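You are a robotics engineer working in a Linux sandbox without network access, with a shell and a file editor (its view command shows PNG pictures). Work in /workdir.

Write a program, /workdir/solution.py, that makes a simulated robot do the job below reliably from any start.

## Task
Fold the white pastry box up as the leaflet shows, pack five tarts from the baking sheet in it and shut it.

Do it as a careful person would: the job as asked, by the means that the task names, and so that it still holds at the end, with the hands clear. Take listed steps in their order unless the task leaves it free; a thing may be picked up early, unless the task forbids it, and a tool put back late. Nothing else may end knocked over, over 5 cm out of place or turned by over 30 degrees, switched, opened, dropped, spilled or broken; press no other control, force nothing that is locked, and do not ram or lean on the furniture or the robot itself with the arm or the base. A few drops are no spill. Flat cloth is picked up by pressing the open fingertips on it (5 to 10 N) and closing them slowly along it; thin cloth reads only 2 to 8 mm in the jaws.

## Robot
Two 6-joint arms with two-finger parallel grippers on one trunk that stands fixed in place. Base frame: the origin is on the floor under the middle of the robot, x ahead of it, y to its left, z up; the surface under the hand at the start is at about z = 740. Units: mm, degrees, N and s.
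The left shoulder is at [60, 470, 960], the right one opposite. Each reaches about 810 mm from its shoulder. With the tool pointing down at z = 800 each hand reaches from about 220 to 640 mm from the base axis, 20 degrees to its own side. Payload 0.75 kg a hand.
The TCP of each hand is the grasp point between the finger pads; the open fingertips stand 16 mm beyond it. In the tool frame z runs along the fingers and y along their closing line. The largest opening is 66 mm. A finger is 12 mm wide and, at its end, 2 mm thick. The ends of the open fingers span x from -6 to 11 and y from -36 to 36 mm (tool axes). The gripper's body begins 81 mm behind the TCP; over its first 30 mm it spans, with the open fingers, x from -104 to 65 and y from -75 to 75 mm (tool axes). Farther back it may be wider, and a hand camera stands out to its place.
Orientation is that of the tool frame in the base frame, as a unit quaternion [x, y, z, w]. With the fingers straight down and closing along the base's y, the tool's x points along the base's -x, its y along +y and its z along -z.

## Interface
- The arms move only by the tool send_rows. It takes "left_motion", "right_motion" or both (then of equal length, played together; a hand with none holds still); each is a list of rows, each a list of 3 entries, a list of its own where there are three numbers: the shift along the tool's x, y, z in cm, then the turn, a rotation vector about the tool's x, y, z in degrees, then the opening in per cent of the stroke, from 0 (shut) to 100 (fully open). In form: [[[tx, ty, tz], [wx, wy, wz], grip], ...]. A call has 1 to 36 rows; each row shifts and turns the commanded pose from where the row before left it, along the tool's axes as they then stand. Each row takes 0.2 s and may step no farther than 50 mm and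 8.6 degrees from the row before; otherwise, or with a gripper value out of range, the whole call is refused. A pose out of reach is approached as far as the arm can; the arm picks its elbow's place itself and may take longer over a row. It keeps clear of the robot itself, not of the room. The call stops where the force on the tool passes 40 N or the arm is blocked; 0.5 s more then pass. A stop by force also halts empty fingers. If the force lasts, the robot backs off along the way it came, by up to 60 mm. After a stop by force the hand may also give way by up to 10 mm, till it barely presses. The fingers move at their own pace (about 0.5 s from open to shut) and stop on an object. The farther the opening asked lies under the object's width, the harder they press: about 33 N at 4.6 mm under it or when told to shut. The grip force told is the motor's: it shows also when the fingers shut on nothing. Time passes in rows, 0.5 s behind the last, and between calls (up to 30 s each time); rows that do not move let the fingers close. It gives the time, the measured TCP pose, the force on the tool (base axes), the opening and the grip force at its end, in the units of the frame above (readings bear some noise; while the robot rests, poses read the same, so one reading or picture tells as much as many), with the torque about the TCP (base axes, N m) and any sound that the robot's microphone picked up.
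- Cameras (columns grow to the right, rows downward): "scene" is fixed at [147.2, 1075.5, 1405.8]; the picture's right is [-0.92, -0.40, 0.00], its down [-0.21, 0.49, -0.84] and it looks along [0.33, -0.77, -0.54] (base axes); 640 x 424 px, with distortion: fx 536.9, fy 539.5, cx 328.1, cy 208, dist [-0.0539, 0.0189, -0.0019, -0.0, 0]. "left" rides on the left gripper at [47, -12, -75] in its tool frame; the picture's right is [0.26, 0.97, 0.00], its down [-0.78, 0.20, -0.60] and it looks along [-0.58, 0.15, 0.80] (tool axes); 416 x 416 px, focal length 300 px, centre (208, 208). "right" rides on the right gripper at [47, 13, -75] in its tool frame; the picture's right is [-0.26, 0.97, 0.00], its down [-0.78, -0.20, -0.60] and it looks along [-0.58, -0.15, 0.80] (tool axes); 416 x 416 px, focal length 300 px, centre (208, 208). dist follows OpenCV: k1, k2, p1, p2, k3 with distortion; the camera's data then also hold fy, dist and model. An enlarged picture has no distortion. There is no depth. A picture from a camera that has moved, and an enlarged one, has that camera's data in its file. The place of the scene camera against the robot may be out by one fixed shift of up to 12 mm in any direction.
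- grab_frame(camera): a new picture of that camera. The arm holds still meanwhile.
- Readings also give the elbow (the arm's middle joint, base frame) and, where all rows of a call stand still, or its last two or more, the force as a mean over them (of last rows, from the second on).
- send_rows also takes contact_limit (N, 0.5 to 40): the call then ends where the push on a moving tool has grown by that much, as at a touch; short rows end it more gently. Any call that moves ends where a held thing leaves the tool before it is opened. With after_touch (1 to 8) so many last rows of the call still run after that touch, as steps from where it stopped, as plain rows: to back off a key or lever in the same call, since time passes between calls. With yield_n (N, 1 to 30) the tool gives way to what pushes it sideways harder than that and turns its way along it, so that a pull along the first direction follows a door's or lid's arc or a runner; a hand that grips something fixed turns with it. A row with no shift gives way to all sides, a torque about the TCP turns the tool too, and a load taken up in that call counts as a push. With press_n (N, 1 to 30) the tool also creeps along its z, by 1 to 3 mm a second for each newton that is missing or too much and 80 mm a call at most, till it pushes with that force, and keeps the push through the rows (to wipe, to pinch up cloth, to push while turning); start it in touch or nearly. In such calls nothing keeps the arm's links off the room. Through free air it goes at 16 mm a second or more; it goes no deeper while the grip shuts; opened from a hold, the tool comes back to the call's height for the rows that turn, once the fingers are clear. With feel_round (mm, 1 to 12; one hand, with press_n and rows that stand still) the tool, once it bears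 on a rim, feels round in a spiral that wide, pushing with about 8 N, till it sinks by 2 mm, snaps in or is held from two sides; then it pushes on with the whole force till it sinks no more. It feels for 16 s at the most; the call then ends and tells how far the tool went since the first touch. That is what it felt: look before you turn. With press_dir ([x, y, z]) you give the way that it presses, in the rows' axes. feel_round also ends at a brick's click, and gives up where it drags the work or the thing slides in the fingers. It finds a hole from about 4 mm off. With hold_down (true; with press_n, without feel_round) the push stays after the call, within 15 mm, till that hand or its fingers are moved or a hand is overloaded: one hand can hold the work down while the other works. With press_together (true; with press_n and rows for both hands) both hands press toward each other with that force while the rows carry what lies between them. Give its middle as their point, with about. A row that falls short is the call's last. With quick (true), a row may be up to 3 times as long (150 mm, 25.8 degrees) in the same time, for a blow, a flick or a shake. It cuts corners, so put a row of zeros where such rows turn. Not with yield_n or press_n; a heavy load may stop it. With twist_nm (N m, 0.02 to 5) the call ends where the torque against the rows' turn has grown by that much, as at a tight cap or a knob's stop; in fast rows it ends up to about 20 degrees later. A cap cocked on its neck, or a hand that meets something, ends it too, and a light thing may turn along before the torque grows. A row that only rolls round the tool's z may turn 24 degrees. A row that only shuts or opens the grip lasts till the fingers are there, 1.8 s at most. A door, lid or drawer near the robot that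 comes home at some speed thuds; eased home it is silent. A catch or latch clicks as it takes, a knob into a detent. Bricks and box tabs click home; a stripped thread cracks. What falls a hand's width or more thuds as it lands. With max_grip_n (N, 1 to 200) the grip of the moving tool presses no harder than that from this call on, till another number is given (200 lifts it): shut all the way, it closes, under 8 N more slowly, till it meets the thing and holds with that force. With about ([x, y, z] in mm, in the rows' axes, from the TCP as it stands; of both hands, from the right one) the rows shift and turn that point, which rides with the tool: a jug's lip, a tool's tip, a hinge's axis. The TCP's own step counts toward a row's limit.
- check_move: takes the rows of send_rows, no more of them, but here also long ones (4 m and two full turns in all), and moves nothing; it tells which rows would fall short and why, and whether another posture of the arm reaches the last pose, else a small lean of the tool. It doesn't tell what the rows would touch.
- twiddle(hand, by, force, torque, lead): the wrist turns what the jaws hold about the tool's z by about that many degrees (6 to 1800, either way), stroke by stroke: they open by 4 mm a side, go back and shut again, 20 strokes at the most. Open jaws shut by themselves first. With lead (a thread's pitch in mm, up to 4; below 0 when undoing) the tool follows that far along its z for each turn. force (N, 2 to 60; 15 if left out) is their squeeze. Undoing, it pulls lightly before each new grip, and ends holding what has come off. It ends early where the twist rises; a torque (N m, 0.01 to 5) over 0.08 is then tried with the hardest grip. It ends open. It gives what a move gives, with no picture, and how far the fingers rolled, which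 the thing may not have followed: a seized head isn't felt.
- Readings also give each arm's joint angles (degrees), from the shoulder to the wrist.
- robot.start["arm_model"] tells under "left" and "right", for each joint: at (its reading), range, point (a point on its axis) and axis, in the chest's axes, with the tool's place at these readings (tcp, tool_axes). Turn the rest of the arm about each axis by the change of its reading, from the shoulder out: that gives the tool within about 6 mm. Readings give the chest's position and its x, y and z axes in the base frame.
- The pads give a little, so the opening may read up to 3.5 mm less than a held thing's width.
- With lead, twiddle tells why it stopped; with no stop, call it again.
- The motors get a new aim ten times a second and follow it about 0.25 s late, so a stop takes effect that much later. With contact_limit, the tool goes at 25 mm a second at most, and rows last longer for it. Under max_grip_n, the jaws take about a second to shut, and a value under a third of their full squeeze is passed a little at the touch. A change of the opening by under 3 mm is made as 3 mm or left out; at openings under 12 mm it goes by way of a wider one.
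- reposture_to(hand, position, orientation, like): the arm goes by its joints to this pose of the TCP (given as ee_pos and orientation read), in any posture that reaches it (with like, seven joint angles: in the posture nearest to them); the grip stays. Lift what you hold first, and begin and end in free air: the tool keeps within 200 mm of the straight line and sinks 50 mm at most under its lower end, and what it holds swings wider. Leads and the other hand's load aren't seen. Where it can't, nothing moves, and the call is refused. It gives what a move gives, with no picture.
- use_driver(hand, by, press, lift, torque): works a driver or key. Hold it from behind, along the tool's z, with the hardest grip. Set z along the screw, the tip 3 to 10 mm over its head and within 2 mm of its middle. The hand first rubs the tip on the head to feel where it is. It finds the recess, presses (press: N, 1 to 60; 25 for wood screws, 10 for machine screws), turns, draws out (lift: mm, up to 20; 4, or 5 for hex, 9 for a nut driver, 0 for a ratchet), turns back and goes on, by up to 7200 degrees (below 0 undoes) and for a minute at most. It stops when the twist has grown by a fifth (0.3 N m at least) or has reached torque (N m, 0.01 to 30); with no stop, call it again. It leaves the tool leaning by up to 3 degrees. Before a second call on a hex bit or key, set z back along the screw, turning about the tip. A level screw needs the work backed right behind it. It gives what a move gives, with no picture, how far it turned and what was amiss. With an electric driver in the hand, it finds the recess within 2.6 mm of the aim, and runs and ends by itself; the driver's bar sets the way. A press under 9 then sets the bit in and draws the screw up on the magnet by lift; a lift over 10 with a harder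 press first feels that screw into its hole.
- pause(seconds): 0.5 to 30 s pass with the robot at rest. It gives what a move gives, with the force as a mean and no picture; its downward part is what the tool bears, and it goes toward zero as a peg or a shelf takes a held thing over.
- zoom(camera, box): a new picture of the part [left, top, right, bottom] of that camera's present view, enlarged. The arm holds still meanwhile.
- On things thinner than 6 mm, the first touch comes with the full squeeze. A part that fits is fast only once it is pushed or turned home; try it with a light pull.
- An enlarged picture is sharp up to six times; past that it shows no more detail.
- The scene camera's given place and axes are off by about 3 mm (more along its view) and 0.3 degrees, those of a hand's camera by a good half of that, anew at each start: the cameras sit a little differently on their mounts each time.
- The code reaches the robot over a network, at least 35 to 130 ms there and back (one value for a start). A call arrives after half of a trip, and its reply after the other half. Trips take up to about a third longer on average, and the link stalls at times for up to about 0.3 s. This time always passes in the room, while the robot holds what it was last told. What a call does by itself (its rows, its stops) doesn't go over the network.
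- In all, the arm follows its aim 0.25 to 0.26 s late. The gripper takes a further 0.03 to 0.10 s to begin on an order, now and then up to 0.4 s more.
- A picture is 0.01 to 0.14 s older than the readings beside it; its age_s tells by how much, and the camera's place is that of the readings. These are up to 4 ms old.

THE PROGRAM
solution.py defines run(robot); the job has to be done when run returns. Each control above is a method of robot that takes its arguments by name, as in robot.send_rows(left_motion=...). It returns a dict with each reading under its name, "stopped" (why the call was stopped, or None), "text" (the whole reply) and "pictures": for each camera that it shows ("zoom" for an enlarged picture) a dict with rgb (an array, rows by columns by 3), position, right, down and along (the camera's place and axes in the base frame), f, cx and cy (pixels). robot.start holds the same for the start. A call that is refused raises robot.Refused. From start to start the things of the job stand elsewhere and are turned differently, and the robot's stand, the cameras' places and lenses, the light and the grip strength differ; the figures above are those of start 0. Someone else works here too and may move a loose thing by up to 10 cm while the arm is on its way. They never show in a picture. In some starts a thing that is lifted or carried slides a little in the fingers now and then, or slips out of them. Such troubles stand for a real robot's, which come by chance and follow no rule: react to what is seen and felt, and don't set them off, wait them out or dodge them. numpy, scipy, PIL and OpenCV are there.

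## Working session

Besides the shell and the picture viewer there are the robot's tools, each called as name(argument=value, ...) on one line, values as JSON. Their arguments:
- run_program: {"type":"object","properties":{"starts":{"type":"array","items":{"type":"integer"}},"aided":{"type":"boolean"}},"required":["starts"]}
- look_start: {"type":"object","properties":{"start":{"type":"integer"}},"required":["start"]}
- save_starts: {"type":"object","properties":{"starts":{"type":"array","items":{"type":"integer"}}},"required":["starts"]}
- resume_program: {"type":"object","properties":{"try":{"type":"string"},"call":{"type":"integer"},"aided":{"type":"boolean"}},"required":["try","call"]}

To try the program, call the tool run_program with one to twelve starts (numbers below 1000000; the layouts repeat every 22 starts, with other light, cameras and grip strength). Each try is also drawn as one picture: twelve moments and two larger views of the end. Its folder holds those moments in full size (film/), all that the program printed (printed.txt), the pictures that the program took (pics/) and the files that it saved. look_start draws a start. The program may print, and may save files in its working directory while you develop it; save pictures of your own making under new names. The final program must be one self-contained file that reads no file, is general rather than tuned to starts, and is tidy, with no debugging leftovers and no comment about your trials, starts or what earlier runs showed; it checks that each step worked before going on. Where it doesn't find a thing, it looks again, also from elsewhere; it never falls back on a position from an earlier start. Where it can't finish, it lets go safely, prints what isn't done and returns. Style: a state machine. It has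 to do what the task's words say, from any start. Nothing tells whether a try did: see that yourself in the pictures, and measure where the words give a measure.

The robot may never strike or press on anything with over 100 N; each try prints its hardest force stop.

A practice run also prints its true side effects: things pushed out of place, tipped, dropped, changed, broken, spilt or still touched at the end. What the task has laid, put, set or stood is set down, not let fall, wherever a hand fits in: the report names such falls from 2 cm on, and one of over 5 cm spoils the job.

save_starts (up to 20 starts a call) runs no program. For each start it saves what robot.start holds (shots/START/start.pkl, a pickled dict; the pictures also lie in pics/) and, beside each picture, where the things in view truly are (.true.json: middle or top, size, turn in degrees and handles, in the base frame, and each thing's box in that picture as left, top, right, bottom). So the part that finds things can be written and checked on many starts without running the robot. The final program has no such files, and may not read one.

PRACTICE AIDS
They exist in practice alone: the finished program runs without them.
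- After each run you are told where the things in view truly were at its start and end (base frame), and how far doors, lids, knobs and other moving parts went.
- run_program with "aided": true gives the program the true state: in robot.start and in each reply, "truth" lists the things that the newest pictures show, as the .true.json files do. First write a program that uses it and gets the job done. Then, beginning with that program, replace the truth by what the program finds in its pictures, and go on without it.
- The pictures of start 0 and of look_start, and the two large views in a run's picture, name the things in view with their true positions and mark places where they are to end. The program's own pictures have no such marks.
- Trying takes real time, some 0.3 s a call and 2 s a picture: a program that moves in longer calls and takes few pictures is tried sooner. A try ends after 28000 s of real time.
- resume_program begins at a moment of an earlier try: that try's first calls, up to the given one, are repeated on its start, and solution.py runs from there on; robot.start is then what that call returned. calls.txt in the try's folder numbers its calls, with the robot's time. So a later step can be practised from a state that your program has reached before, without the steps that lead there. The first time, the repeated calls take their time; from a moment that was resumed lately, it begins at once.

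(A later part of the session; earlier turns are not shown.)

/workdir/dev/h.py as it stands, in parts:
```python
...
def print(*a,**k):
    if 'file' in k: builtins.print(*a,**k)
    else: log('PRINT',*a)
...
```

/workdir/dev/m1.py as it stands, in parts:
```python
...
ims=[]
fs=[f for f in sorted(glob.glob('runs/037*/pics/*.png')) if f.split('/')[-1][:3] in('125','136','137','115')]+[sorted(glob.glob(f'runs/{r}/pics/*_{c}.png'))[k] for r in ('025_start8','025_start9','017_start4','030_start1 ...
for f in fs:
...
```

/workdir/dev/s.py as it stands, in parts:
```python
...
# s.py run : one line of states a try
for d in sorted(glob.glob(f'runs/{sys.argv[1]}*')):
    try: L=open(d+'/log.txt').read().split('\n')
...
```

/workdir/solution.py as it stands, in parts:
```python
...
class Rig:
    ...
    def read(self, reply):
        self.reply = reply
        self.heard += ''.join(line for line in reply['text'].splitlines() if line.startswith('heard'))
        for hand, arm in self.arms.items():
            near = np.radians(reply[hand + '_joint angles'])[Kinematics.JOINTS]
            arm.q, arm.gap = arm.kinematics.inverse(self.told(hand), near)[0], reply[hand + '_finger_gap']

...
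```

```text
truly, parts that move: white pastry box back wall turns from 90 (shut) to 0 (open) degrees: -0 at the start, -0.7 to 90.6 on the way, 86.9 at the end; white pastry box right back ear turns from 90 (shut) to 0 (open) degrees: 0 at the start, -66.6 to 150.6 on the way, 89.4 at the end; white pastry box right side turns from 90 (shut) to 0 (open) degrees: 0 at the start, -0.1 to 157.2 on the way, 90.2 at the end; white pastry box lid turns from 90 (shut) to 0 (open) degrees: -0 at the start, -0.1 to 90.4 on the way, 90.4 at the end; white pastry box right lid wing turns from 90 (shut) to 0 (open) degrees: 0 at the start, 0 to 90.7 on the way, 89.6 at the end; white pastry box front wall turns from 90 (shut) to 0 (open) degrees: -0 at the start, -0 to 90.6 on the way, 89.3 at the end; white pastry box right front ear turns from 90 (shut) to 0 (open) degrees: -0 at the start, -66.6 to 152.6 on the way, 89.6 at the end; white pastry box left back ear turns from 90 (shut) to 0 (open) degrees: 0 at the start, -60.2 to 151.7 on the way, 89.4 at the end

start 81: the program ran to its end; ended at 1084 s after 584 calls; force stops 0; side effects: none; picture: runs/076_start81/film.png
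truly, at the start (base frame, mm): white pastry box middle [338.0, 277.0, 741.0], turned -87.0 degrees; tart middle [497.0, -5.0, 753.0], turned 136.0 degrees; white pastry box inside top [339.0, 277.0, 743.0], turned -87.0 degrees; tart middle [357.0, -37.0, 753.0], turned -104.0 degrees; tart middle [387.0, -121.0, 753.0], turned -64.0 degrees; tart middle [412.0, 21.0, 753.0], turned 176.0 degrees; tart middle [442.0, -63.0, 753.0], turned -144.0 degrees; baking sheet middle [413.0, -35.0, 744.0], turned 136.0 degrees; white pastry box back wall middle [434.0, 283.0, 741.0], turned to -0.0 degrees (shut 90.0, open 0.0); white pastry box left side middle [330.0, 399.0, 741.0], turned to 0.0 degrees (shut 90.0, open 0.0); white pastry box left back ear middle [426.0, 404.0, 741.0], turned to 0.0 degrees (shut 90.0, open 0.0); white pastry box front wall middle [241.0, 272.0, 741.0], turned to -0.0 degrees (shut 90.0, open 0.0); white pastry box right side middle [345.0, 156.0, 741.0], turned to 0.0 degrees (shut 90.0, open 0.0); white pastry box right front ear middle [246.0, 150.0, 741.0], turned to -0.0 degrees (shut 90.0, open 0.0); white pastry box wall top middle [215.0, 270.0, 741.0], turned to -0.0 degrees (shut 90.0, open 0.0); white pastry box right back ear middle [441.0, 162.0, 741.0], turned to 0.0 degrees (shut 90.0, open 0.0)
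truly, at the end (base frame, mm): white pastry box middle [369.0, 216.0, 741.0], turned 0.0 degrees; white pastry box lid middle [369.0, 223.0, 788.0], turned to 91.8 degrees (shut 90.0, open 0.0); white pastry box left back ear middle [296.0, 287.0, 764.0], turned to 89.4 degrees (shut 90.0, open 0.0); white pastry box left lid wing middle [275.0, 220.0, 771.0], turned to 89.8 degrees (shut 90.0, open 0.0); white pastry box left side middle [270.0, 216.0, 764.0], turned to 89.8 degrees (shut 90.0, open 0.0); white pastry box back wall middle [370.0, 291.0, 764.0], turned to 87.1 degrees (shut 90.0, open 0.0); white pastry box wall top middle [369.0, 145.0, 787.0], turned to 86.7 degrees (shut 90.0, open 0.0); white pastry box lid flap middle [369.0, 153.0, 771.0], turned to 87.5 degrees (shut 90.0, open 0.0); white pastry box inner wall middle [369.0, 148.0, 765.0], turned to 92.4 degrees (shut 90.0, open 0.0); white pastry box front wall middle [369.0, 141.0, 764.0], turned to 89.3 degrees (shut 90.0, open 0.0); white pastry box right lid wing middle [464.0, 219.0, 771.0], turned to 90.1 degrees (shut 90.0, open 0.0); white pastry box right side middle [469.0, 215.0, 764.0], turned to 89.7 degrees (shut 90.0, open 0.0); baking sheet middle [420.0, -35.0, 744.0], turned 136.0 degrees
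truly, parts that move: white pastry box back wall turns from 90 (shut) to 0 (open) degrees: -0 at the start, -0.7 to 90.6 on the way, 87.1 at the end; white pastry box left side turns from 90 (shut) to 0 (open) degrees: 0 at the start, -0.1 to 154.5 on the way, 89.8 at the end; white pastry box left back ear turns from 90 (shut) to 0 (open) degrees: 0 at the start, -57.8 to 149.5 on the way, 89.4 at the end; white pastry box front wall turns from 90 (shut) to 0 (open) degrees: -0 at the start, -0 to 90.6 on the way, 89.3 at the end; white pastry box right side turns from 90 (shut) to 0 (open) degrees: 0 at the start, -0.1 to 154.4 on the way, 89.7 at the end; white pastry box right front ear turns from 90 (shut) to 0 (open) degrees: -0 at the start, -57.3 to 153 on the way, 89.6 at the end; white pastry box wall top turns from 90 (shut) to 0 (open) degrees: -0 at the start, -0 to 98.4 on the way, 86.7 at the end; white pastry box right back ear turns from 90 (shut) to 0 (open) degrees: 0 at the start, -57.3 to 151.7 on the way, 89.3 at the end
While pushing the tabs home: a move was stopped: stopped in row 1 (left hand): the held thing left the tool; the commanded pose is now the measured one
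While pushing the tabs home: a move was stopped: stopped in row 1 (left hand): the held thing left the tool; the commanded pose is now the measured one

start 82: the program ran to its end; ended at 1059 s after 613 calls; force stops 0; side effects: none; picture: runs/076_start82/film.png
truly, at the start (base frame, mm): white pastry box middle [348.0, 258.0, 741.0], turned -104.0 degrees; tart middle [525.0, -43.0, 753.0], turned 125.0 degrees; white pastry box inside top [350.0, 257.0, 743.0], turned -104.0 degrees; tart middle [394.0, -135.0, 753.0], turned -75.0 degrees; tart middle [446.0, -1.0, 753.0], turned 165.0 degrees; tart middle [381.0, -47.0, 753.0], turned -115.0 degrees; tart middle [460.0, -89.0, 753.0], turned -155.0 degrees; white pastry box right side middle [319.0, 140.0, 741.0], turned to 0.0 degrees (shut 90.0, open 0.0); white pastry box back wall middle [442.0, 234.0, 741.0], turned to -0.0 degrees (shut 90.0, open 0.0); white pastry box right back ear middle [412.0, 117.0, 741.0], turned to 0.0 degrees (shut 90.0, open 0.0); baking sheet middle [437.0, -57.0, 744.0], turned 125.0 degrees; white pastry box front wall middle [254.0, 281.0, 741.0], turned to -0.0 degrees (shut 90.0, open 0.0); white pastry box right front ear middle [222.0, 164.0, 741.0], turned to -0.0 degrees (shut 90.0, open 0.0); white pastry box lid middle [531.0, 212.0, 741.0], turned to 0.0 degrees (shut 90.0, open 0.0); white pastry box right lid wing middle [507.0, 103.0, 741.0], turned to 0.0 degrees (shut 90.0, open 0.0); white pastry box wall top middle [229.0, 287.0, 741.0], turned to -0.0 degrees (shut 90.0, open 0.0)
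truly, at the end (base frame, mm): white pastry box middle [374.0, 185.0, 741.0], turned 0.0 degrees; white pastry box left back ear middle [300.0, 256.0, 764.0], turned to 89.3 degrees (shut 90.0, open 0.0); white pastry box lid middle [374.0, 192.0, 788.0], turned to 91.8 degrees (shut 90.0, open 0.0); white pastry box left lid wing middle [279.0, 189.0, 771.0], turned to 89.8 degrees (shut 90.0, open 0.0); white pastry box back wall middle [374.0, 260.0, 764.0], turned to 87.1 degrees (shut 90.0, open 0.0); white pastry box left side middle [275.0, 185.0, 764.0], turned to 89.6 degrees (shut 90.0, open 0.0); white pastry box wall top middle [374.0, 114.0, 787.0], turned to 89.4 degrees (shut 90.0, open 0.0); white pastry box lid flap middle [374.0, 122.0, 771.0], turned to 87.4 degrees (shut 90.0, open 0.0); white pastry box inner wall middle [374.0, 118.0, 764.0], turned to 89.7 degrees (shut 90.0, open 0.0); white pastry box front wall middle [374.0, 111.0, 764.0], turned to 89.3 degrees (shut 90.0, open 0.0); white pastry box right lid wing middle [468.0, 189.0, 771.0], turned to 90.2 degrees (shut 90.0, open 0.0); white pastry box right side middle [473.0, 185.0, 764.0], turned to 89.5 degrees (shut 90.0, open 0.0); baking sheet middle [440.0, -58.0, 744.0], turned 125.0 degrees
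truly, parts that move: white pastry box right side turns from 90 (shut) to 0 (open) degrees: 0 at the start, -0.1 to 153.2 on the way, 89.5 at the end; white pastry box back wall turns from 90 (shut) to 0 (open) degrees: -0 at the start, -0.7 to 90.6 on the way, 87.1 at the end; white pastry box right back ear turns from 90 (shut) to 0 (open) degrees: 0 at the start, -53.2 to 153 on the way, 89.3 at the end; white pastry box front wall turns from 90 (shut) to 0 (open) degrees: -0 at the start, -0 to 90.6 on the way, 89.3 at the end; white pastry box right front ear turns from 90 (shut) to 0 (open) degrees: -0 at the start, -53.2 to 154.2 on the way, 89.6 at the end; white pastry box lid turns from 90 (shut) to 0 (open) degrees: 0 at the start, -0.1 to 91.9 on the way, 91.8 at the end; white pastry box right lid wing turns from 90 (shut) to 0 (open) degrees: 0 at the start, 0 to 91.4 on the way, 90.2 at the end; white pastry box wall top turns from 90 (shut) to 0 (open) degrees: -0 at the start, -0 to 98.5 on the way, 89.4 at the end

start 83: the program ran to its end; ended at 1093 s after 585 calls; force stops 0; side effects: none; picture: runs/076_start83/film.png
truly, at the start (base frame, mm): white pastry box middle [312.0, 83.0, 741.0], turned -87.0 degrees; tart middle [490.0, -304.0, 753.0], turned -9.0 degrees; white pastry box inside top [314.0, 84.0, 743.0], turned -87.0 degrees; tart middle [403.0, -281.0, 753.0], turned -49.0 degrees; tart middle [474.0, -226.0, 753.0], turned -89.0 degrees; tart middle [458.0, -147.0, 753.0], turned -169.0 degrees; tart middle [388.0, -202.0, 753.0], turned -129.0 degrees; baking sheet middle [435.0, -234.0, 744.0], turned -169.0 degrees; white pastry box back wall middle [409.0, 88.0, 741.0], turned to -0.0 degrees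 (shut 90.0, open 0.0); white pastry box right side middle [318.0, -38.0, 741.0], turned to 0.0 degrees (shut 90.0, open 0.0); white pastry box right back ear middle [414.0, -33.0, 741.0], turned to 0.0 degrees (shut 90.0, open 0.0); white pastry box front wall middle [216.0, 79.0, 741.0], turned to -0.0 degrees (shut 90.0, open 0.0); white pastry box left side middle [306.0, 205.0, 741.0], turned to 0.0 degrees (shut 90.0, open 0.0); white pastry box left back ear middle [402.0, 209.0, 741.0], turned to 0.0 degrees (shut 90.0, open 0.0); white pastry box lid middle [500.0, 93.0, 741.0], turned to 0.0 degrees (shut 90.0, open 0.0); white pastry box right front ear middle [219.0, -43.0, 741.0], turned to -0.0 degrees (shut 90.0, open 0.0)
truly, at the end (base frame, mm): white pastry box middle [372.0, 5.0, 741.0], turned -1.0 degrees; baking sheet middle [435.0, -233.0, 744.0], turned -169.0 degrees; white pastry box wall top middle [371.0, -66.0, 787.0], turned to 88.5 degrees (shut 90.0, open 0.0); white pastry box back wall middle [373.0, 80.0, 764.0], turned to 87.0 degrees (shut 90.0, open 0.0); white pastry box left front ear middle [301.0, -65.0, 764.0], turned to 89.6 degrees (shut 90.0, open 0.0); white pastry box front wall middle [371.0, -69.0, 764.0], turned to 89.3 degrees (shut 90.0, open 0.0); white pastry box lid flap middle [371.0, -58.0, 772.0], turned to 87.7 degrees (shut 90.0, open 0.0); white pastry box inner wall middle [371.0, -62.0, 765.0], turned to 90.6 degrees (shut 90.0, open 0.0); white pastry box lid middle [372.0, 12.0, 788.0], turned to 91.5 degrees (shut 90.0, open 0.0); white pastry box left lid wing middle [278.0, 10.0, 771.0], turned to 90.1 degrees (shut 90.0, open 0.0); white pastry box left side middle [273.0, 6.0, 764.0], turned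 to 89.9 degrees (shut 90.0, open 0.0); white pastry box right lid wing middle [467.0, 8.0, 771.0], turned to 89.5 degrees (shut 90.0, open 0.0); white pastry box right side middle [471.0, 4.0, 764.0], turned to 89.9 degrees (shut 90.0, open 0.0); leaflet middle [648.0, 520.0, 873.0], turned -93.0 degrees
truly, parts that move: white pastry box back wall turns from 90 (shut) to 0 (open) degrees: -0 at the start, -0.7 to 90.6 on the way, 87 at the end; white pastry box right side turns from 90 (shut) to 0 (open) degrees: 0 at the start, 0 to 153.9 on the way, 89.9 at the end; white pastry box right back ear turns from 90 (shut) to 0 (open) degrees: 0 at the start, -55.5 to 153.8 on the way, 89.4 at the end; white pastry box front wall turns from 90 (shut) to 0 (open) degrees: -0 at the start, -0 to 90.6 on the way, 89.3 at the end; white pastry box left side turns from 90 (shut) to 0 (open) degrees: 0 at the start, 0 to 155.1 on the way, 89.9 at the end; white pastry box left back ear turns from 90 (shut) to 0 (open) degrees: 0 at the start, -59.7 to 150.2 on the way, 89.4 at the end; white pastry box lid turns from 90 (shut) to 0 (open) degrees: 0 at the start, -0.1 to 91.5 on the way, 91.5 at the end; white pastry box right front ear turns from 90 (shut) to 0 (open) degrees: -0 at the start, -55.5 to 153 on the way, 89.6 at the end

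start 84: the program ran to its end; ended at 1040 s after 573 calls; force stops 0; side effects: none; picture: runs/076_start84/film.png
truly, at the start (base frame, mm): white pastry box middle [320.0, 159.0, 741.0], turned -69.0 degrees; tart middle [328.0, -102.0, 753.0], turned -123.0 degrees; white pastry box inside top [322.0, 159.0, 743.0], turned -69.0 degrees; tart middle [329.0, -191.0, 753.0], turned -83.0 degrees; tart middle [400.0, -66.0, 753.0], turned 157.0 degrees; tart middle [400.0, -155.0, 753.0], turned -163.0 degrees; tart middle [472.0, -119.0, 753.0], turned 117.0 degrees; baking sheet middle [382.0, -120.0, 744.0], turned 117.0 degrees; white pastry box right side middle [363.0, 45.0, 741.0], turned to 0.0 degrees (shut 90.0, open 0.0); white pastry box front wall middle [230.0, 124.0, 741.0], turned to -0.0 degrees (shut 90.0, open 0.0); white pastry box back wall middle [410.0, 193.0, 741.0], turned to -0.0 degrees (shut 90.0, open 0.0); white pastry box wall top middle [205.0, 115.0, 741.0], turned to -0.0 degrees (shut 90.0, open 0.0); white pastry box right back ear middle [453.0, 80.0, 741.0], turned to 0.0 degrees (shut 90.0, open 0.0); white pastry box right front ear middle [271.0, 10.0, 741.0], turned to -0.0 degrees (shut 90.0, open 0.0); white pastry box left side middle [276.0, 273.0, 741.0], turned to 0.0 degrees (shut 90.0, open 0.0); white pastry box left back ear middle [366.0, 307.0, 741.0], turned to 0.0 degrees (shut 90.0, open 0.0)
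truly, at the end (base frame, mm): white pastry box middle [375.0, 109.0, 741.0], turned 0.0 degrees; tart middle [332.0, 88.0, 752.0], turned 161.0 degrees; white pastry box back wall middle [375.0, 185.0, 764.0], turned to 87.0 degrees (shut 90.0, open 0.0); white pastry box lid middle [375.0, 117.0, 789.0], turned to 91.1 degrees (shut 90.0, open 0.0); white pastry box left lid wing middle [280.0, 114.0, 772.0], turned to 89.9 degrees (shut 90.0, open 0.0); white pastry box left side middle [276.0, 110.0, 764.0], turned to 90.5 degrees (shut 90.0, open 0.0); baking sheet middle [385.0, -124.0, 744.0], turned 116.0 degrees; white pastry box wall top middle [374.0, 38.0, 787.0], turned to 88.5 degrees (shut 90.0, open 0.0); white pastry box right lid wing middle [469.0, 113.0, 772.0], turned to 89.9 degrees (shut 90.0, open 0.0); white pastry box lid flap middle [374.0, 47.0, 773.0], turned to 88.0 degrees (shut 90.0, open 0.0); white pastry box right side middle [473.0, 109.0, 764.0], turned to 90.1 degrees (shut 90.0, open 0.0); white pastry box inner wall middle [374.0, 42.0, 765.0], turned to 90.6 degrees (shut 90.0, open 0.0); white pastry box front wall middle [374.0, 35.0, 764.0], turned to 89.3 degrees (shut 90.0, open 0.0); leaflet middle [505.0, 615.0, 873.0], turned -91.0 degrees
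truly, parts that move: white pastry box right side turns from 90 (shut) to 0 (open) degrees: 0 at the start, -0.1 to 155.6 on the way, 90.1 at the end; white pastry box front wall turns from 90 (shut) to 0 (open) degrees: -0 at the start, -0 to 90.6 on the way, 89.3 at the end; white pastry box back wall turns from 90 (shut) to 0 (open) degrees: -0 at the start, -0.7 to 90.6 on the way, 87 at the end; white pastry box wall top turns from 90 (shut) to 0 (open) degrees: -0 at the start, -0 to 98.7 on the way, 88.5 at the end; white pastry box right back ear turns from 90 (shut) to 0 (open) degrees: 0 at the start, -61.6 to 152 on the way, 89.4 at the end; white pastry box right front ear turns from 90 (shut) to 0 (open) degrees: -0 at the start, -61.6 to 151.3 on the way, 89.6 at the end; white pastry box left side turns from 90 (shut) to 0 (open) degrees: 0 at the start, -0.1 to 157.1 on the way, 90.5 at the end; white pastry box left back ear turns from 90 (shut) to 0 (open) degrees: 0 at the start, -66.1 to 153.1 on the way, 89.4 at the end
While pushing the tabs home: a move was stopped: stopped in row 4 (left hand): the held thing left the tool; the commanded pose is now the measured one

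start 85: the program ran to its end; ended at 1099 s after 612 calls; force stops 0; side effects: none; picture: runs/076_start85/film.png
truly, at the start (base frame, mm): white pastry box middle [396.0, 314.0, 741.0], turned -95.0 degrees; tart middle [437.0, -59.0, 753.0], turned 85.0 degrees; white pastry box inside top [398.0, 314.0, 743.0], turned -95.0 degrees; tart middle [445.0, -139.0, 753.0], turned 5.0 degrees; tart middle [513.0, -12.0, 753.0], turned 125.0 degrees; tart middle [430.0, 20.0, 753.0], turned 165.0 degrees; tart middle [520.0, -92.0, 753.0], turned 45.0 degrees; baking sheet middle [477.0, -56.0, 744.0], turned 5.0 degrees; white pastry box right side middle [385.0, 193.0, 741.0], turned to 0.0 degrees (shut 90.0, open 0.0); white pastry box right back ear middle [481.0, 184.0, 741.0], turned to 0.0 degrees (shut 90.0, open 0.0); white pastry box right front ear middle [286.0, 202.0, 741.0], turned to -0.0 degrees (shut 90.0, open 0.0); white pastry box back wall middle [493.0, 305.0, 741.0], turned to -0.0 degrees (shut 90.0, open 0.0); white pastry box front wall middle [300.0, 323.0, 741.0], turned to -0.0 degrees (shut 90.0, open 0.0); white pastry box wall top middle [274.0, 325.0, 741.0], turned to -0.0 degrees (shut 90.0, open 0.0); white pastry box inner wall middle [249.0, 328.0, 741.0], turned to 0.0 degrees (shut 90.0, open 0.0); white pastry box right lid wing middle [576.0, 185.0, 741.0], turned to 0.0 degrees (shut 90.0, open 0.0)
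truly, at the end (base frame, mm): white pastry box middle [364.0, 177.0, 741.0], turned 2.0 degrees; white pastry box left back ear middle [288.0, 245.0, 764.0], turned to 89.4 degrees (shut 90.0, open 0.0); white pastry box lid middle [364.0, 185.0, 789.0], turned to 91.1 degrees (shut 90.0, open 0.0); white pastry box back wall middle [361.0, 252.0, 764.0], turned to 87.0 degrees (shut 90.0, open 0.0); white pastry box left lid wing middle [269.0, 177.0, 772.0], turned to 89.7 degrees (shut 90.0, open 0.0); white pastry box left side middle [265.0, 173.0, 764.0], turned to 89.8 degrees (shut 90.0, open 0.0); white pastry box wall top middle [367.0, 106.0, 787.0], turned to 87.7 degrees (shut 90.0, open 0.0); white pastry box lid flap middle [367.0, 115.0, 773.0], turned to 88.0 degrees (shut 90.0, open 0.0); white pastry box left front ear middle [296.0, 104.0, 764.0], turned to 89.6 degrees (shut 90.0, open 0.0); white pastry box right lid wing middle [458.0, 185.0, 772.0], turned to 89.4 degrees (shut 90.0, open 0.0); white pastry box inner wall middle [367.0, 110.0, 765.0], turned to 91.4 degrees (shut 90.0, open 0.0); white pastry box front wall middle [367.0, 103.0, 764.0], turned to 89.3 degrees (shut 90.0, open 0.0); white pastry box right side middle [463.0, 181.0, 764.0], turned to 89.3 degrees (shut 90.0, open 0.0); baking sheet middle [477.0, -55.0, 744.0], turned 5.0 degrees
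truly, parts that move: white pastry box right side turns from 90 (shut) to 0 (open) degrees: 0 at the start, 0 to 152.1 on the way, 89.3 at the end; white pastry box right back ear turns from 90 (shut) to 0 (open) degrees: 0 at the start, -49.4 to 151.4 on the way, 89.3 at the end; white pastry box right front ear turns from 90 (shut) to 0 (open) degrees: -0 at the start, -49.4 to 153.2 on the way, 89.6 at the end; white pastry box back wall turns from 90 (shut) to 0 (open) degrees: -0 at the start, -0.6 to 90.6 on the way, 87 at the end; white pastry box front wall turns from 90 (shut) to 0 (open) degrees: -0 at the start, -0 to 90.6 on the way, 89.3 at the end; white pastry box wall top turns from 90 (shut) to 0 (open) degrees: -0 at the start, -0 to 98.4 on the way, 87.7 at the end; white pastry box inner wall turns from 90 (shut) to 0 (open) degrees: 0 at the start, 0 to 109.4 on the way, 91.4 at the end; white pastry box right lid wing turns from 90 (shut) to 0 (open) degrees: 0 at the start, 0 to 90.3 on the way, 89.4 at the end
While shutting the lid: a move was stopped: stopped in row 1 (right hand): the held thing left the tool; the commanded pose is now the measured one

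start 87: the program ran to its end; ended at 1086 s after 611 calls; force stops 1, the hardest at 40 N; side effects: none; picture: runs/076_start87/film.png
truly, at the start (base frame, mm): white pastry box middle [370.0, 240.0, 741.0], turned -101.0 degrees; tart middle [420.0, -86.0, 753.0], turned -102.0 degrees; white pastry box inside top [372.0, 239.0, 743.0], turned -101.0 degrees; tart middle [448.0, -1.0, 753.0], turned -142.0 degrees; tart middle [527.0, 10.0, 753.0], turned 138.0 degrees; tart middle [499.0, -75.0, 753.0], turned 178.0 degrees; tart middle [578.0, -63.0, 753.0], turned 98.0 degrees; white pastry box front wall middle [276.0, 259.0, 741.0], turned to -0.0 degrees (shut 90.0, open 0.0); baking sheet middle [493.0, -35.0, 744.0], turned 98.0 degrees; white pastry box wall top middle [250.0, 264.0, 741.0], turned to -0.0 degrees (shut 90.0, open 0.0); white pastry box right side middle [346.0, 120.0, 741.0], turned to 0.0 degrees (shut 90.0, open 0.0); white pastry box inner wall middle [225.0, 269.0, 741.0], turned to 0.0 degrees (shut 90.0, open 0.0); white pastry box back wall middle [465.0, 220.0, 741.0], turned to -0.0 degrees (shut 90.0, open 0.0); white pastry box left side middle [395.0, 359.0, 741.0], turned to 0.0 degrees (shut 90.0, open 0.0); white pastry box right front ear middle [249.0, 140.0, 741.0], turned to -0.0 degrees (shut 90.0, open 0.0); white pastry box right back ear middle [440.0, 101.0, 741.0], turned to 0.0 degrees (shut 90.0, open 0.0)
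truly, at the end (base frame, mm): white pastry box middle [377.0, 171.0, 741.0], turned -2.0 degrees; white pastry box lid middle [377.0, 178.0, 787.0], turned to 92.6 degrees (shut 90.0, open 0.0); white pastry box left lid wing middle [283.0, 178.0, 770.0], turned to 90.3 degrees (shut 90.0, open 0.0); white pastry box back wall middle [379.0, 246.0, 764.0], turned to 87.1 degrees (shut 90.0, open 0.0); white pastry box left side middle [278.0, 174.0, 764.0], turned to 89.8 degrees (shut 90.0, open 0.0); white pastry box wall top middle [375.0, 100.0, 787.0], turned to 88.0 degrees (shut 90.0, open 0.0); white pastry box lid flap middle [375.0, 108.0, 769.0], turned to 86.9 degrees (shut 90.0, open 0.0); white pastry box inner wall middle [375.0, 104.0, 765.0], turned to 91.1 degrees (shut 90.0, open 0.0); white pastry box front wall middle [375.0, 97.0, 764.0], turned to 89.3 degrees (shut 90.0, open 0.0); white pastry box right lid wing middle [471.0, 173.0, 770.0], turned to 90.6 degrees (shut 90.0, open 0.0); white pastry box right side middle [476.0, 168.0, 764.0], turned to 90.0 degrees (shut 90.0, open 0.0); baking sheet middle [499.0, -37.0, 744.0], turned 97.0 degrees
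truly, parts that move: white pastry box front wall turns from 90 (shut) to 0 (open) degrees: -0 at the start, -0 to 90.6 on the way, 89.3 at the end; white pastry box wall top turns from 90 (shut) to 0 (open) degrees: -0 at the start, -0 to 98.5 on the way, 88 at the end; white pastry box right side turns from 90 (shut) to 0 (open) degrees: 0 at the start, 0 to 157.2 on the way, 90 at the end; white pastry box inner wall turns from 90 (shut) to 0 (open) degrees: 0 at the start, -0.1 to 108.9 on the way, 91.1 at the end; white pastry box back wall turns from 90 (shut) to 0 (open) degrees: -0 at the start, -0.6 to 90.6 on the way, 87.1 at the end; white pastry box left side turns from 90 (shut) to 0 (open) degrees: 0 at the start, 0 to 154.2 on the way, 89.8 at the end; white pastry box right front ear turns from 90 (shut) to 0 (open) degrees: -0 at the start, -66.5 to 149.1 on the way, 89.6 at the end; white pastry box right back ear turns from 90 (shut) to 0 (open) degrees: 0 at the start, -66.5 to 149.1 on the way, 89.4 at the end
While pushing the tabs home: a move was stopped: stopped in row 1 (left hand): the force on the tool passed its limit at 40 N (the readings are from after the stop); the commanded pose is now the measured one
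```

```bash
cd /workdir; cp -r src src_076; ls runs/076_start66 runs/076_start66/film; ls runs/076_start66/pics | grep png | tail -24 | tr '\n' ' '; cat dev/mont.py | head -20; for d in runs/076_start*; do echo $d $(wc -l < $d/printed.txt) $(grep -c "Not done" $d/printed.txt); done
```

```text
runs/076_start66:
calls.txt
film
film.png
pics
printed.txt
solution.py

runs/076_start66/film:
00_0s.png
01_37s.png
02_87s.png
03_129s.png
04_186s.png
05_260s.png
06_411s.png
07_564s.png
08_695s.png
09_820s.png
10_1012s.png
11_1145s.png
602_right.png 604_right.png 606_right.png 624_right.png 648_left.png 649_right.png 650_zoom.png 658_left.png 659_right.png 660_zoom.png 662_right.png 664_right.png 677_left.png 678_right.png 679_zoom.png 681_right.png 683_right.png 685_right.png 697_left.png 698_right.png 699_zoom.png 702_right.png 704_right.png 713_right.png import pickle, numpy as np, json
from PIL import Image, ImageDraw
for part in range(2):
    W=Image.new('RGB',(640*3,424*4))
    for i in range(10):
        s=pickle.load(open(f'shots/{part*10+i}/start.pkl','rb'))
        im=Image.fromarray(s['pictures']['scene']['rgb'])
        ImageDraw.Draw(im).text((5,5),str(part*10+i),fill='yellow')
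        W.paste(im,((i%3)*640,(i//3)*424))
    W.save(f'dev/m{part}.png')
for i in range(20):
    s=pickle.load(open(f'shots/{i}/start.pkl','rb'))
    t={}
    for c in ['scene','left','right']:
        for th in json.load(open(f'shots/{i}/pics/000_{c}.true.json'))['things']:
            t[(th['name'],tuple(th.get('centre',th.get('top'))))]=th
    b=[v for k,v in t.items() if k[0]=='white pastry box'][0]
    tarts=[v for k,v in t.items() if k[0]=='tart']
    print(i,b['centre'],b['size'],b['yaw'],b['foot_top_z'],len(tarts),[x['centre'][:2] for x in tarts],tarts[0]['size'])
    print('   ',s['pictures']['scene']['position'],s['pictures']['scene']['along'],s['left_ee_pos'],s['right_ee_pos'],s['chest position'], sorted(set(k[0].replace('white pastry box ','') for k in t)))
runs/076_start66 2 0
runs/076_start70 0 0
runs/076_start74 1 0
runs/076_start75 1 0
runs/076_start76 0 0
runs/076_start78 0 0
runs/076_start81 2 0
runs/076_start82 0 0
runs/076_start83 0 0
runs/076_start84 1 0
runs/076_start85 1 0
runs/076_start87 1 0
```

```bash
cd /workdir; cat > dev/chk.py <<'E'
import sys,glob,os,re,cv2,numpy as np
# chk.py RUN : the last look into the tray (before closing) and the last film picture of each try
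A,B=[],[]
for d in sorted(glob.glob(f'runs/{sys.argv[1]}*')):
    P=sorted((int(os.path.basename(f).split('_')[0]),os.path.basename(f).split('_')[1][:-4],f) for f in glob.glob(d+'/pics/*.png'))
    lefts=[i for i,p in enumerate(P) if p[1]=='left']
    # the longest run of right-only pictures is the packing
    gaps=[(b-a,b) for a,b in zip(lefts,lefts[1:])]; end=max(gaps)[1]
    a=cv2.resize(cv2.imread(P[end-1][2]),(330,330)); a=(255*(a/255)**.8).astype(np.uint8); cv2.putText(a,d.split('_')[-1],(5,20),0,.6,(0,255,255),2); A.append(a)
    b=cv2.resize(cv2.imread(sorted(glob.glob(d+'/film/*.png'))[-1]),(440,292)); cv2.putText(b,d.split('_')[-1],(5,20),0,.6,(0,255,255),2); B.append(b)
def grid(L,n):
    L=L+[np.zeros_like(L[0])]*(-len(L)%n); return np.vstack([np.hstack(L[i:i+n]) for i in range(0,len(L),n)])
cv2.imwrite('dev/m0.png',grid(A,4)); cv2.imwrite('dev/m1.png',grid(B,3))
E
python dev/chk.py 076
```

```text
(no output)
```

View /workdir/dev/m0.png

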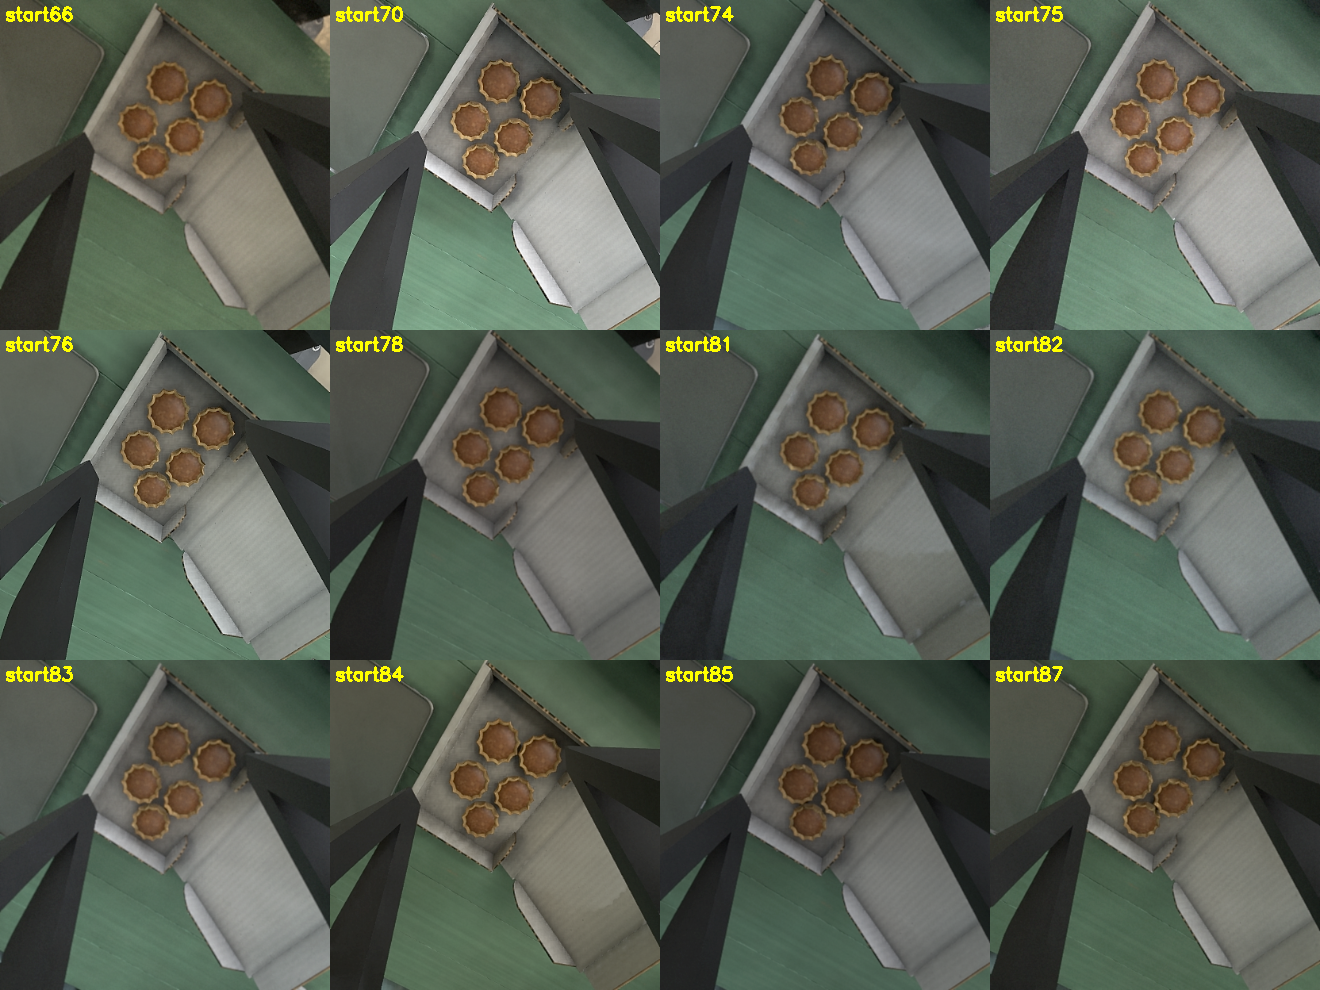

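View /workdir/dev/m1.png

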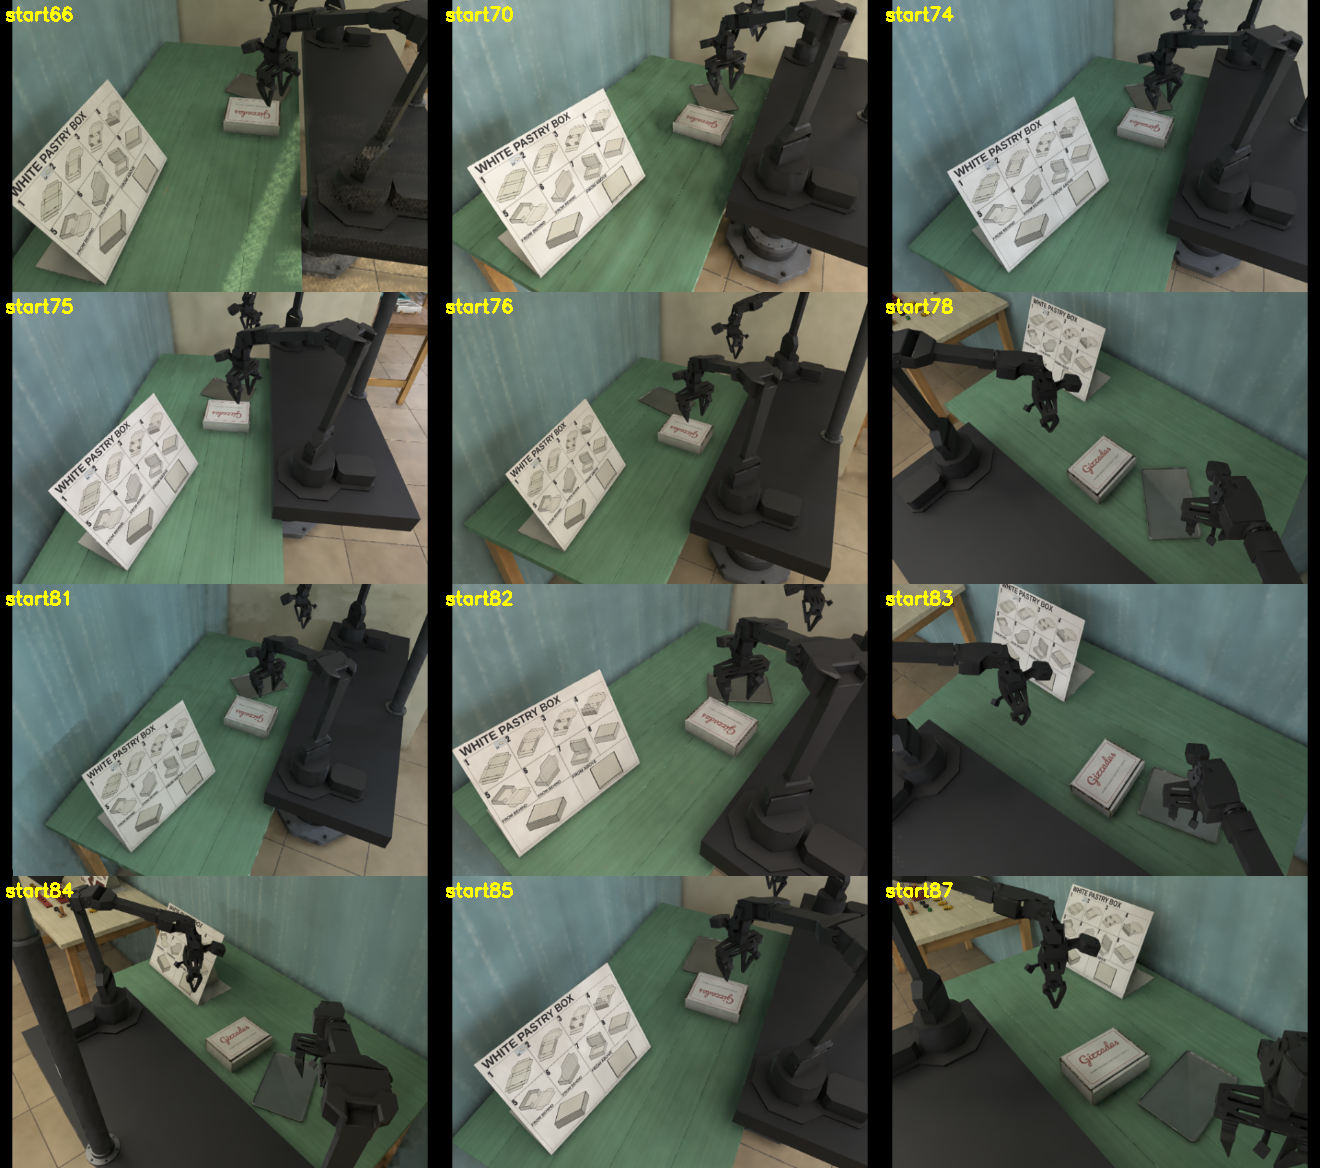

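```bash
cd /workdir; cmp solution.py runs/076_start66/solution.py && echo "same as the tried file"; grep -nE "probe|open\(|pickle|truth|imwrite|sleep|TODO|\brun ?0[0-9]" solution.py; grep -nE "^(import|from) " solution.py; grep -n "print(" solution.py; python - <<'E'
import ast,re
s=open('solution.py').read(); t=ast.parse(s)
names=[n.name for n in ast.walk(t) if isinstance(n,(ast.FunctionDef,ast.ClassDef))]+[x.id for n in t.body if isinstance(n,ast.Assign) for g in n.targets for x in ast.walk(g) if isinstance(x,ast.Name)]
print('unused:',[n for n in set(names) if len(re.findall(r'\b'+n+r'\b',s))<2])
E
cat runs/076_start*/printed.txt | cut -c1-150
```

```text
same as the tried file
6:import itertools
8:import cv2
9:import numpy as np
10:from scipy.spatial.transform import Rotation
1181:                print(f'While pushing the tabs home: {trouble}')
1557:                print('Not done:', '; '.join(self.STATES[state][0] for state in self.to_do))
1568:            print(f'While {self.STATES[state][0]}: {trouble}')
1596:            print(f'While withdrawing: {trouble}')
unused: []
While putting the baking sheet back: a move was stopped: stopped in row 12 (right hand): the held thing left the tool; the commanded pose is now the m
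While putting the baking sheet back: a move was stopped: stopped in row 2 (right hand): the force on the tool passed its limit at 40 N (the readings a
While rolling the inner wall into its slots: a move was stopped: stopped in row 2 (left hand): the held thing left the tool; the commanded pose is now
While pushing the tabs home: a move was stopped: stopped in row 4 (left hand): the held thing left the tool; the commanded pose is now the measured on
While pushing the tabs home: a move was stopped: stopped in row 1 (left hand): the held thing left the tool; the commanded pose is now the measured on
While pushing the tabs home: a move was stopped: stopped in row 1 (left hand): the held thing left the tool; the commanded pose is now the measured on
While pushing the tabs home: a move was stopped: stopped in row 4 (left hand): the held thing left the tool; the commanded pose is now the measured on
While shutting the lid: a move was stopped: stopped in row 1 (right hand): the held thing left the tool; the commanded pose is now the measured one
While pushing the tabs home: a move was stopped: stopped in row 1 (left hand): the force on the tool passed its limit at 40 N (the readings are from a
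```

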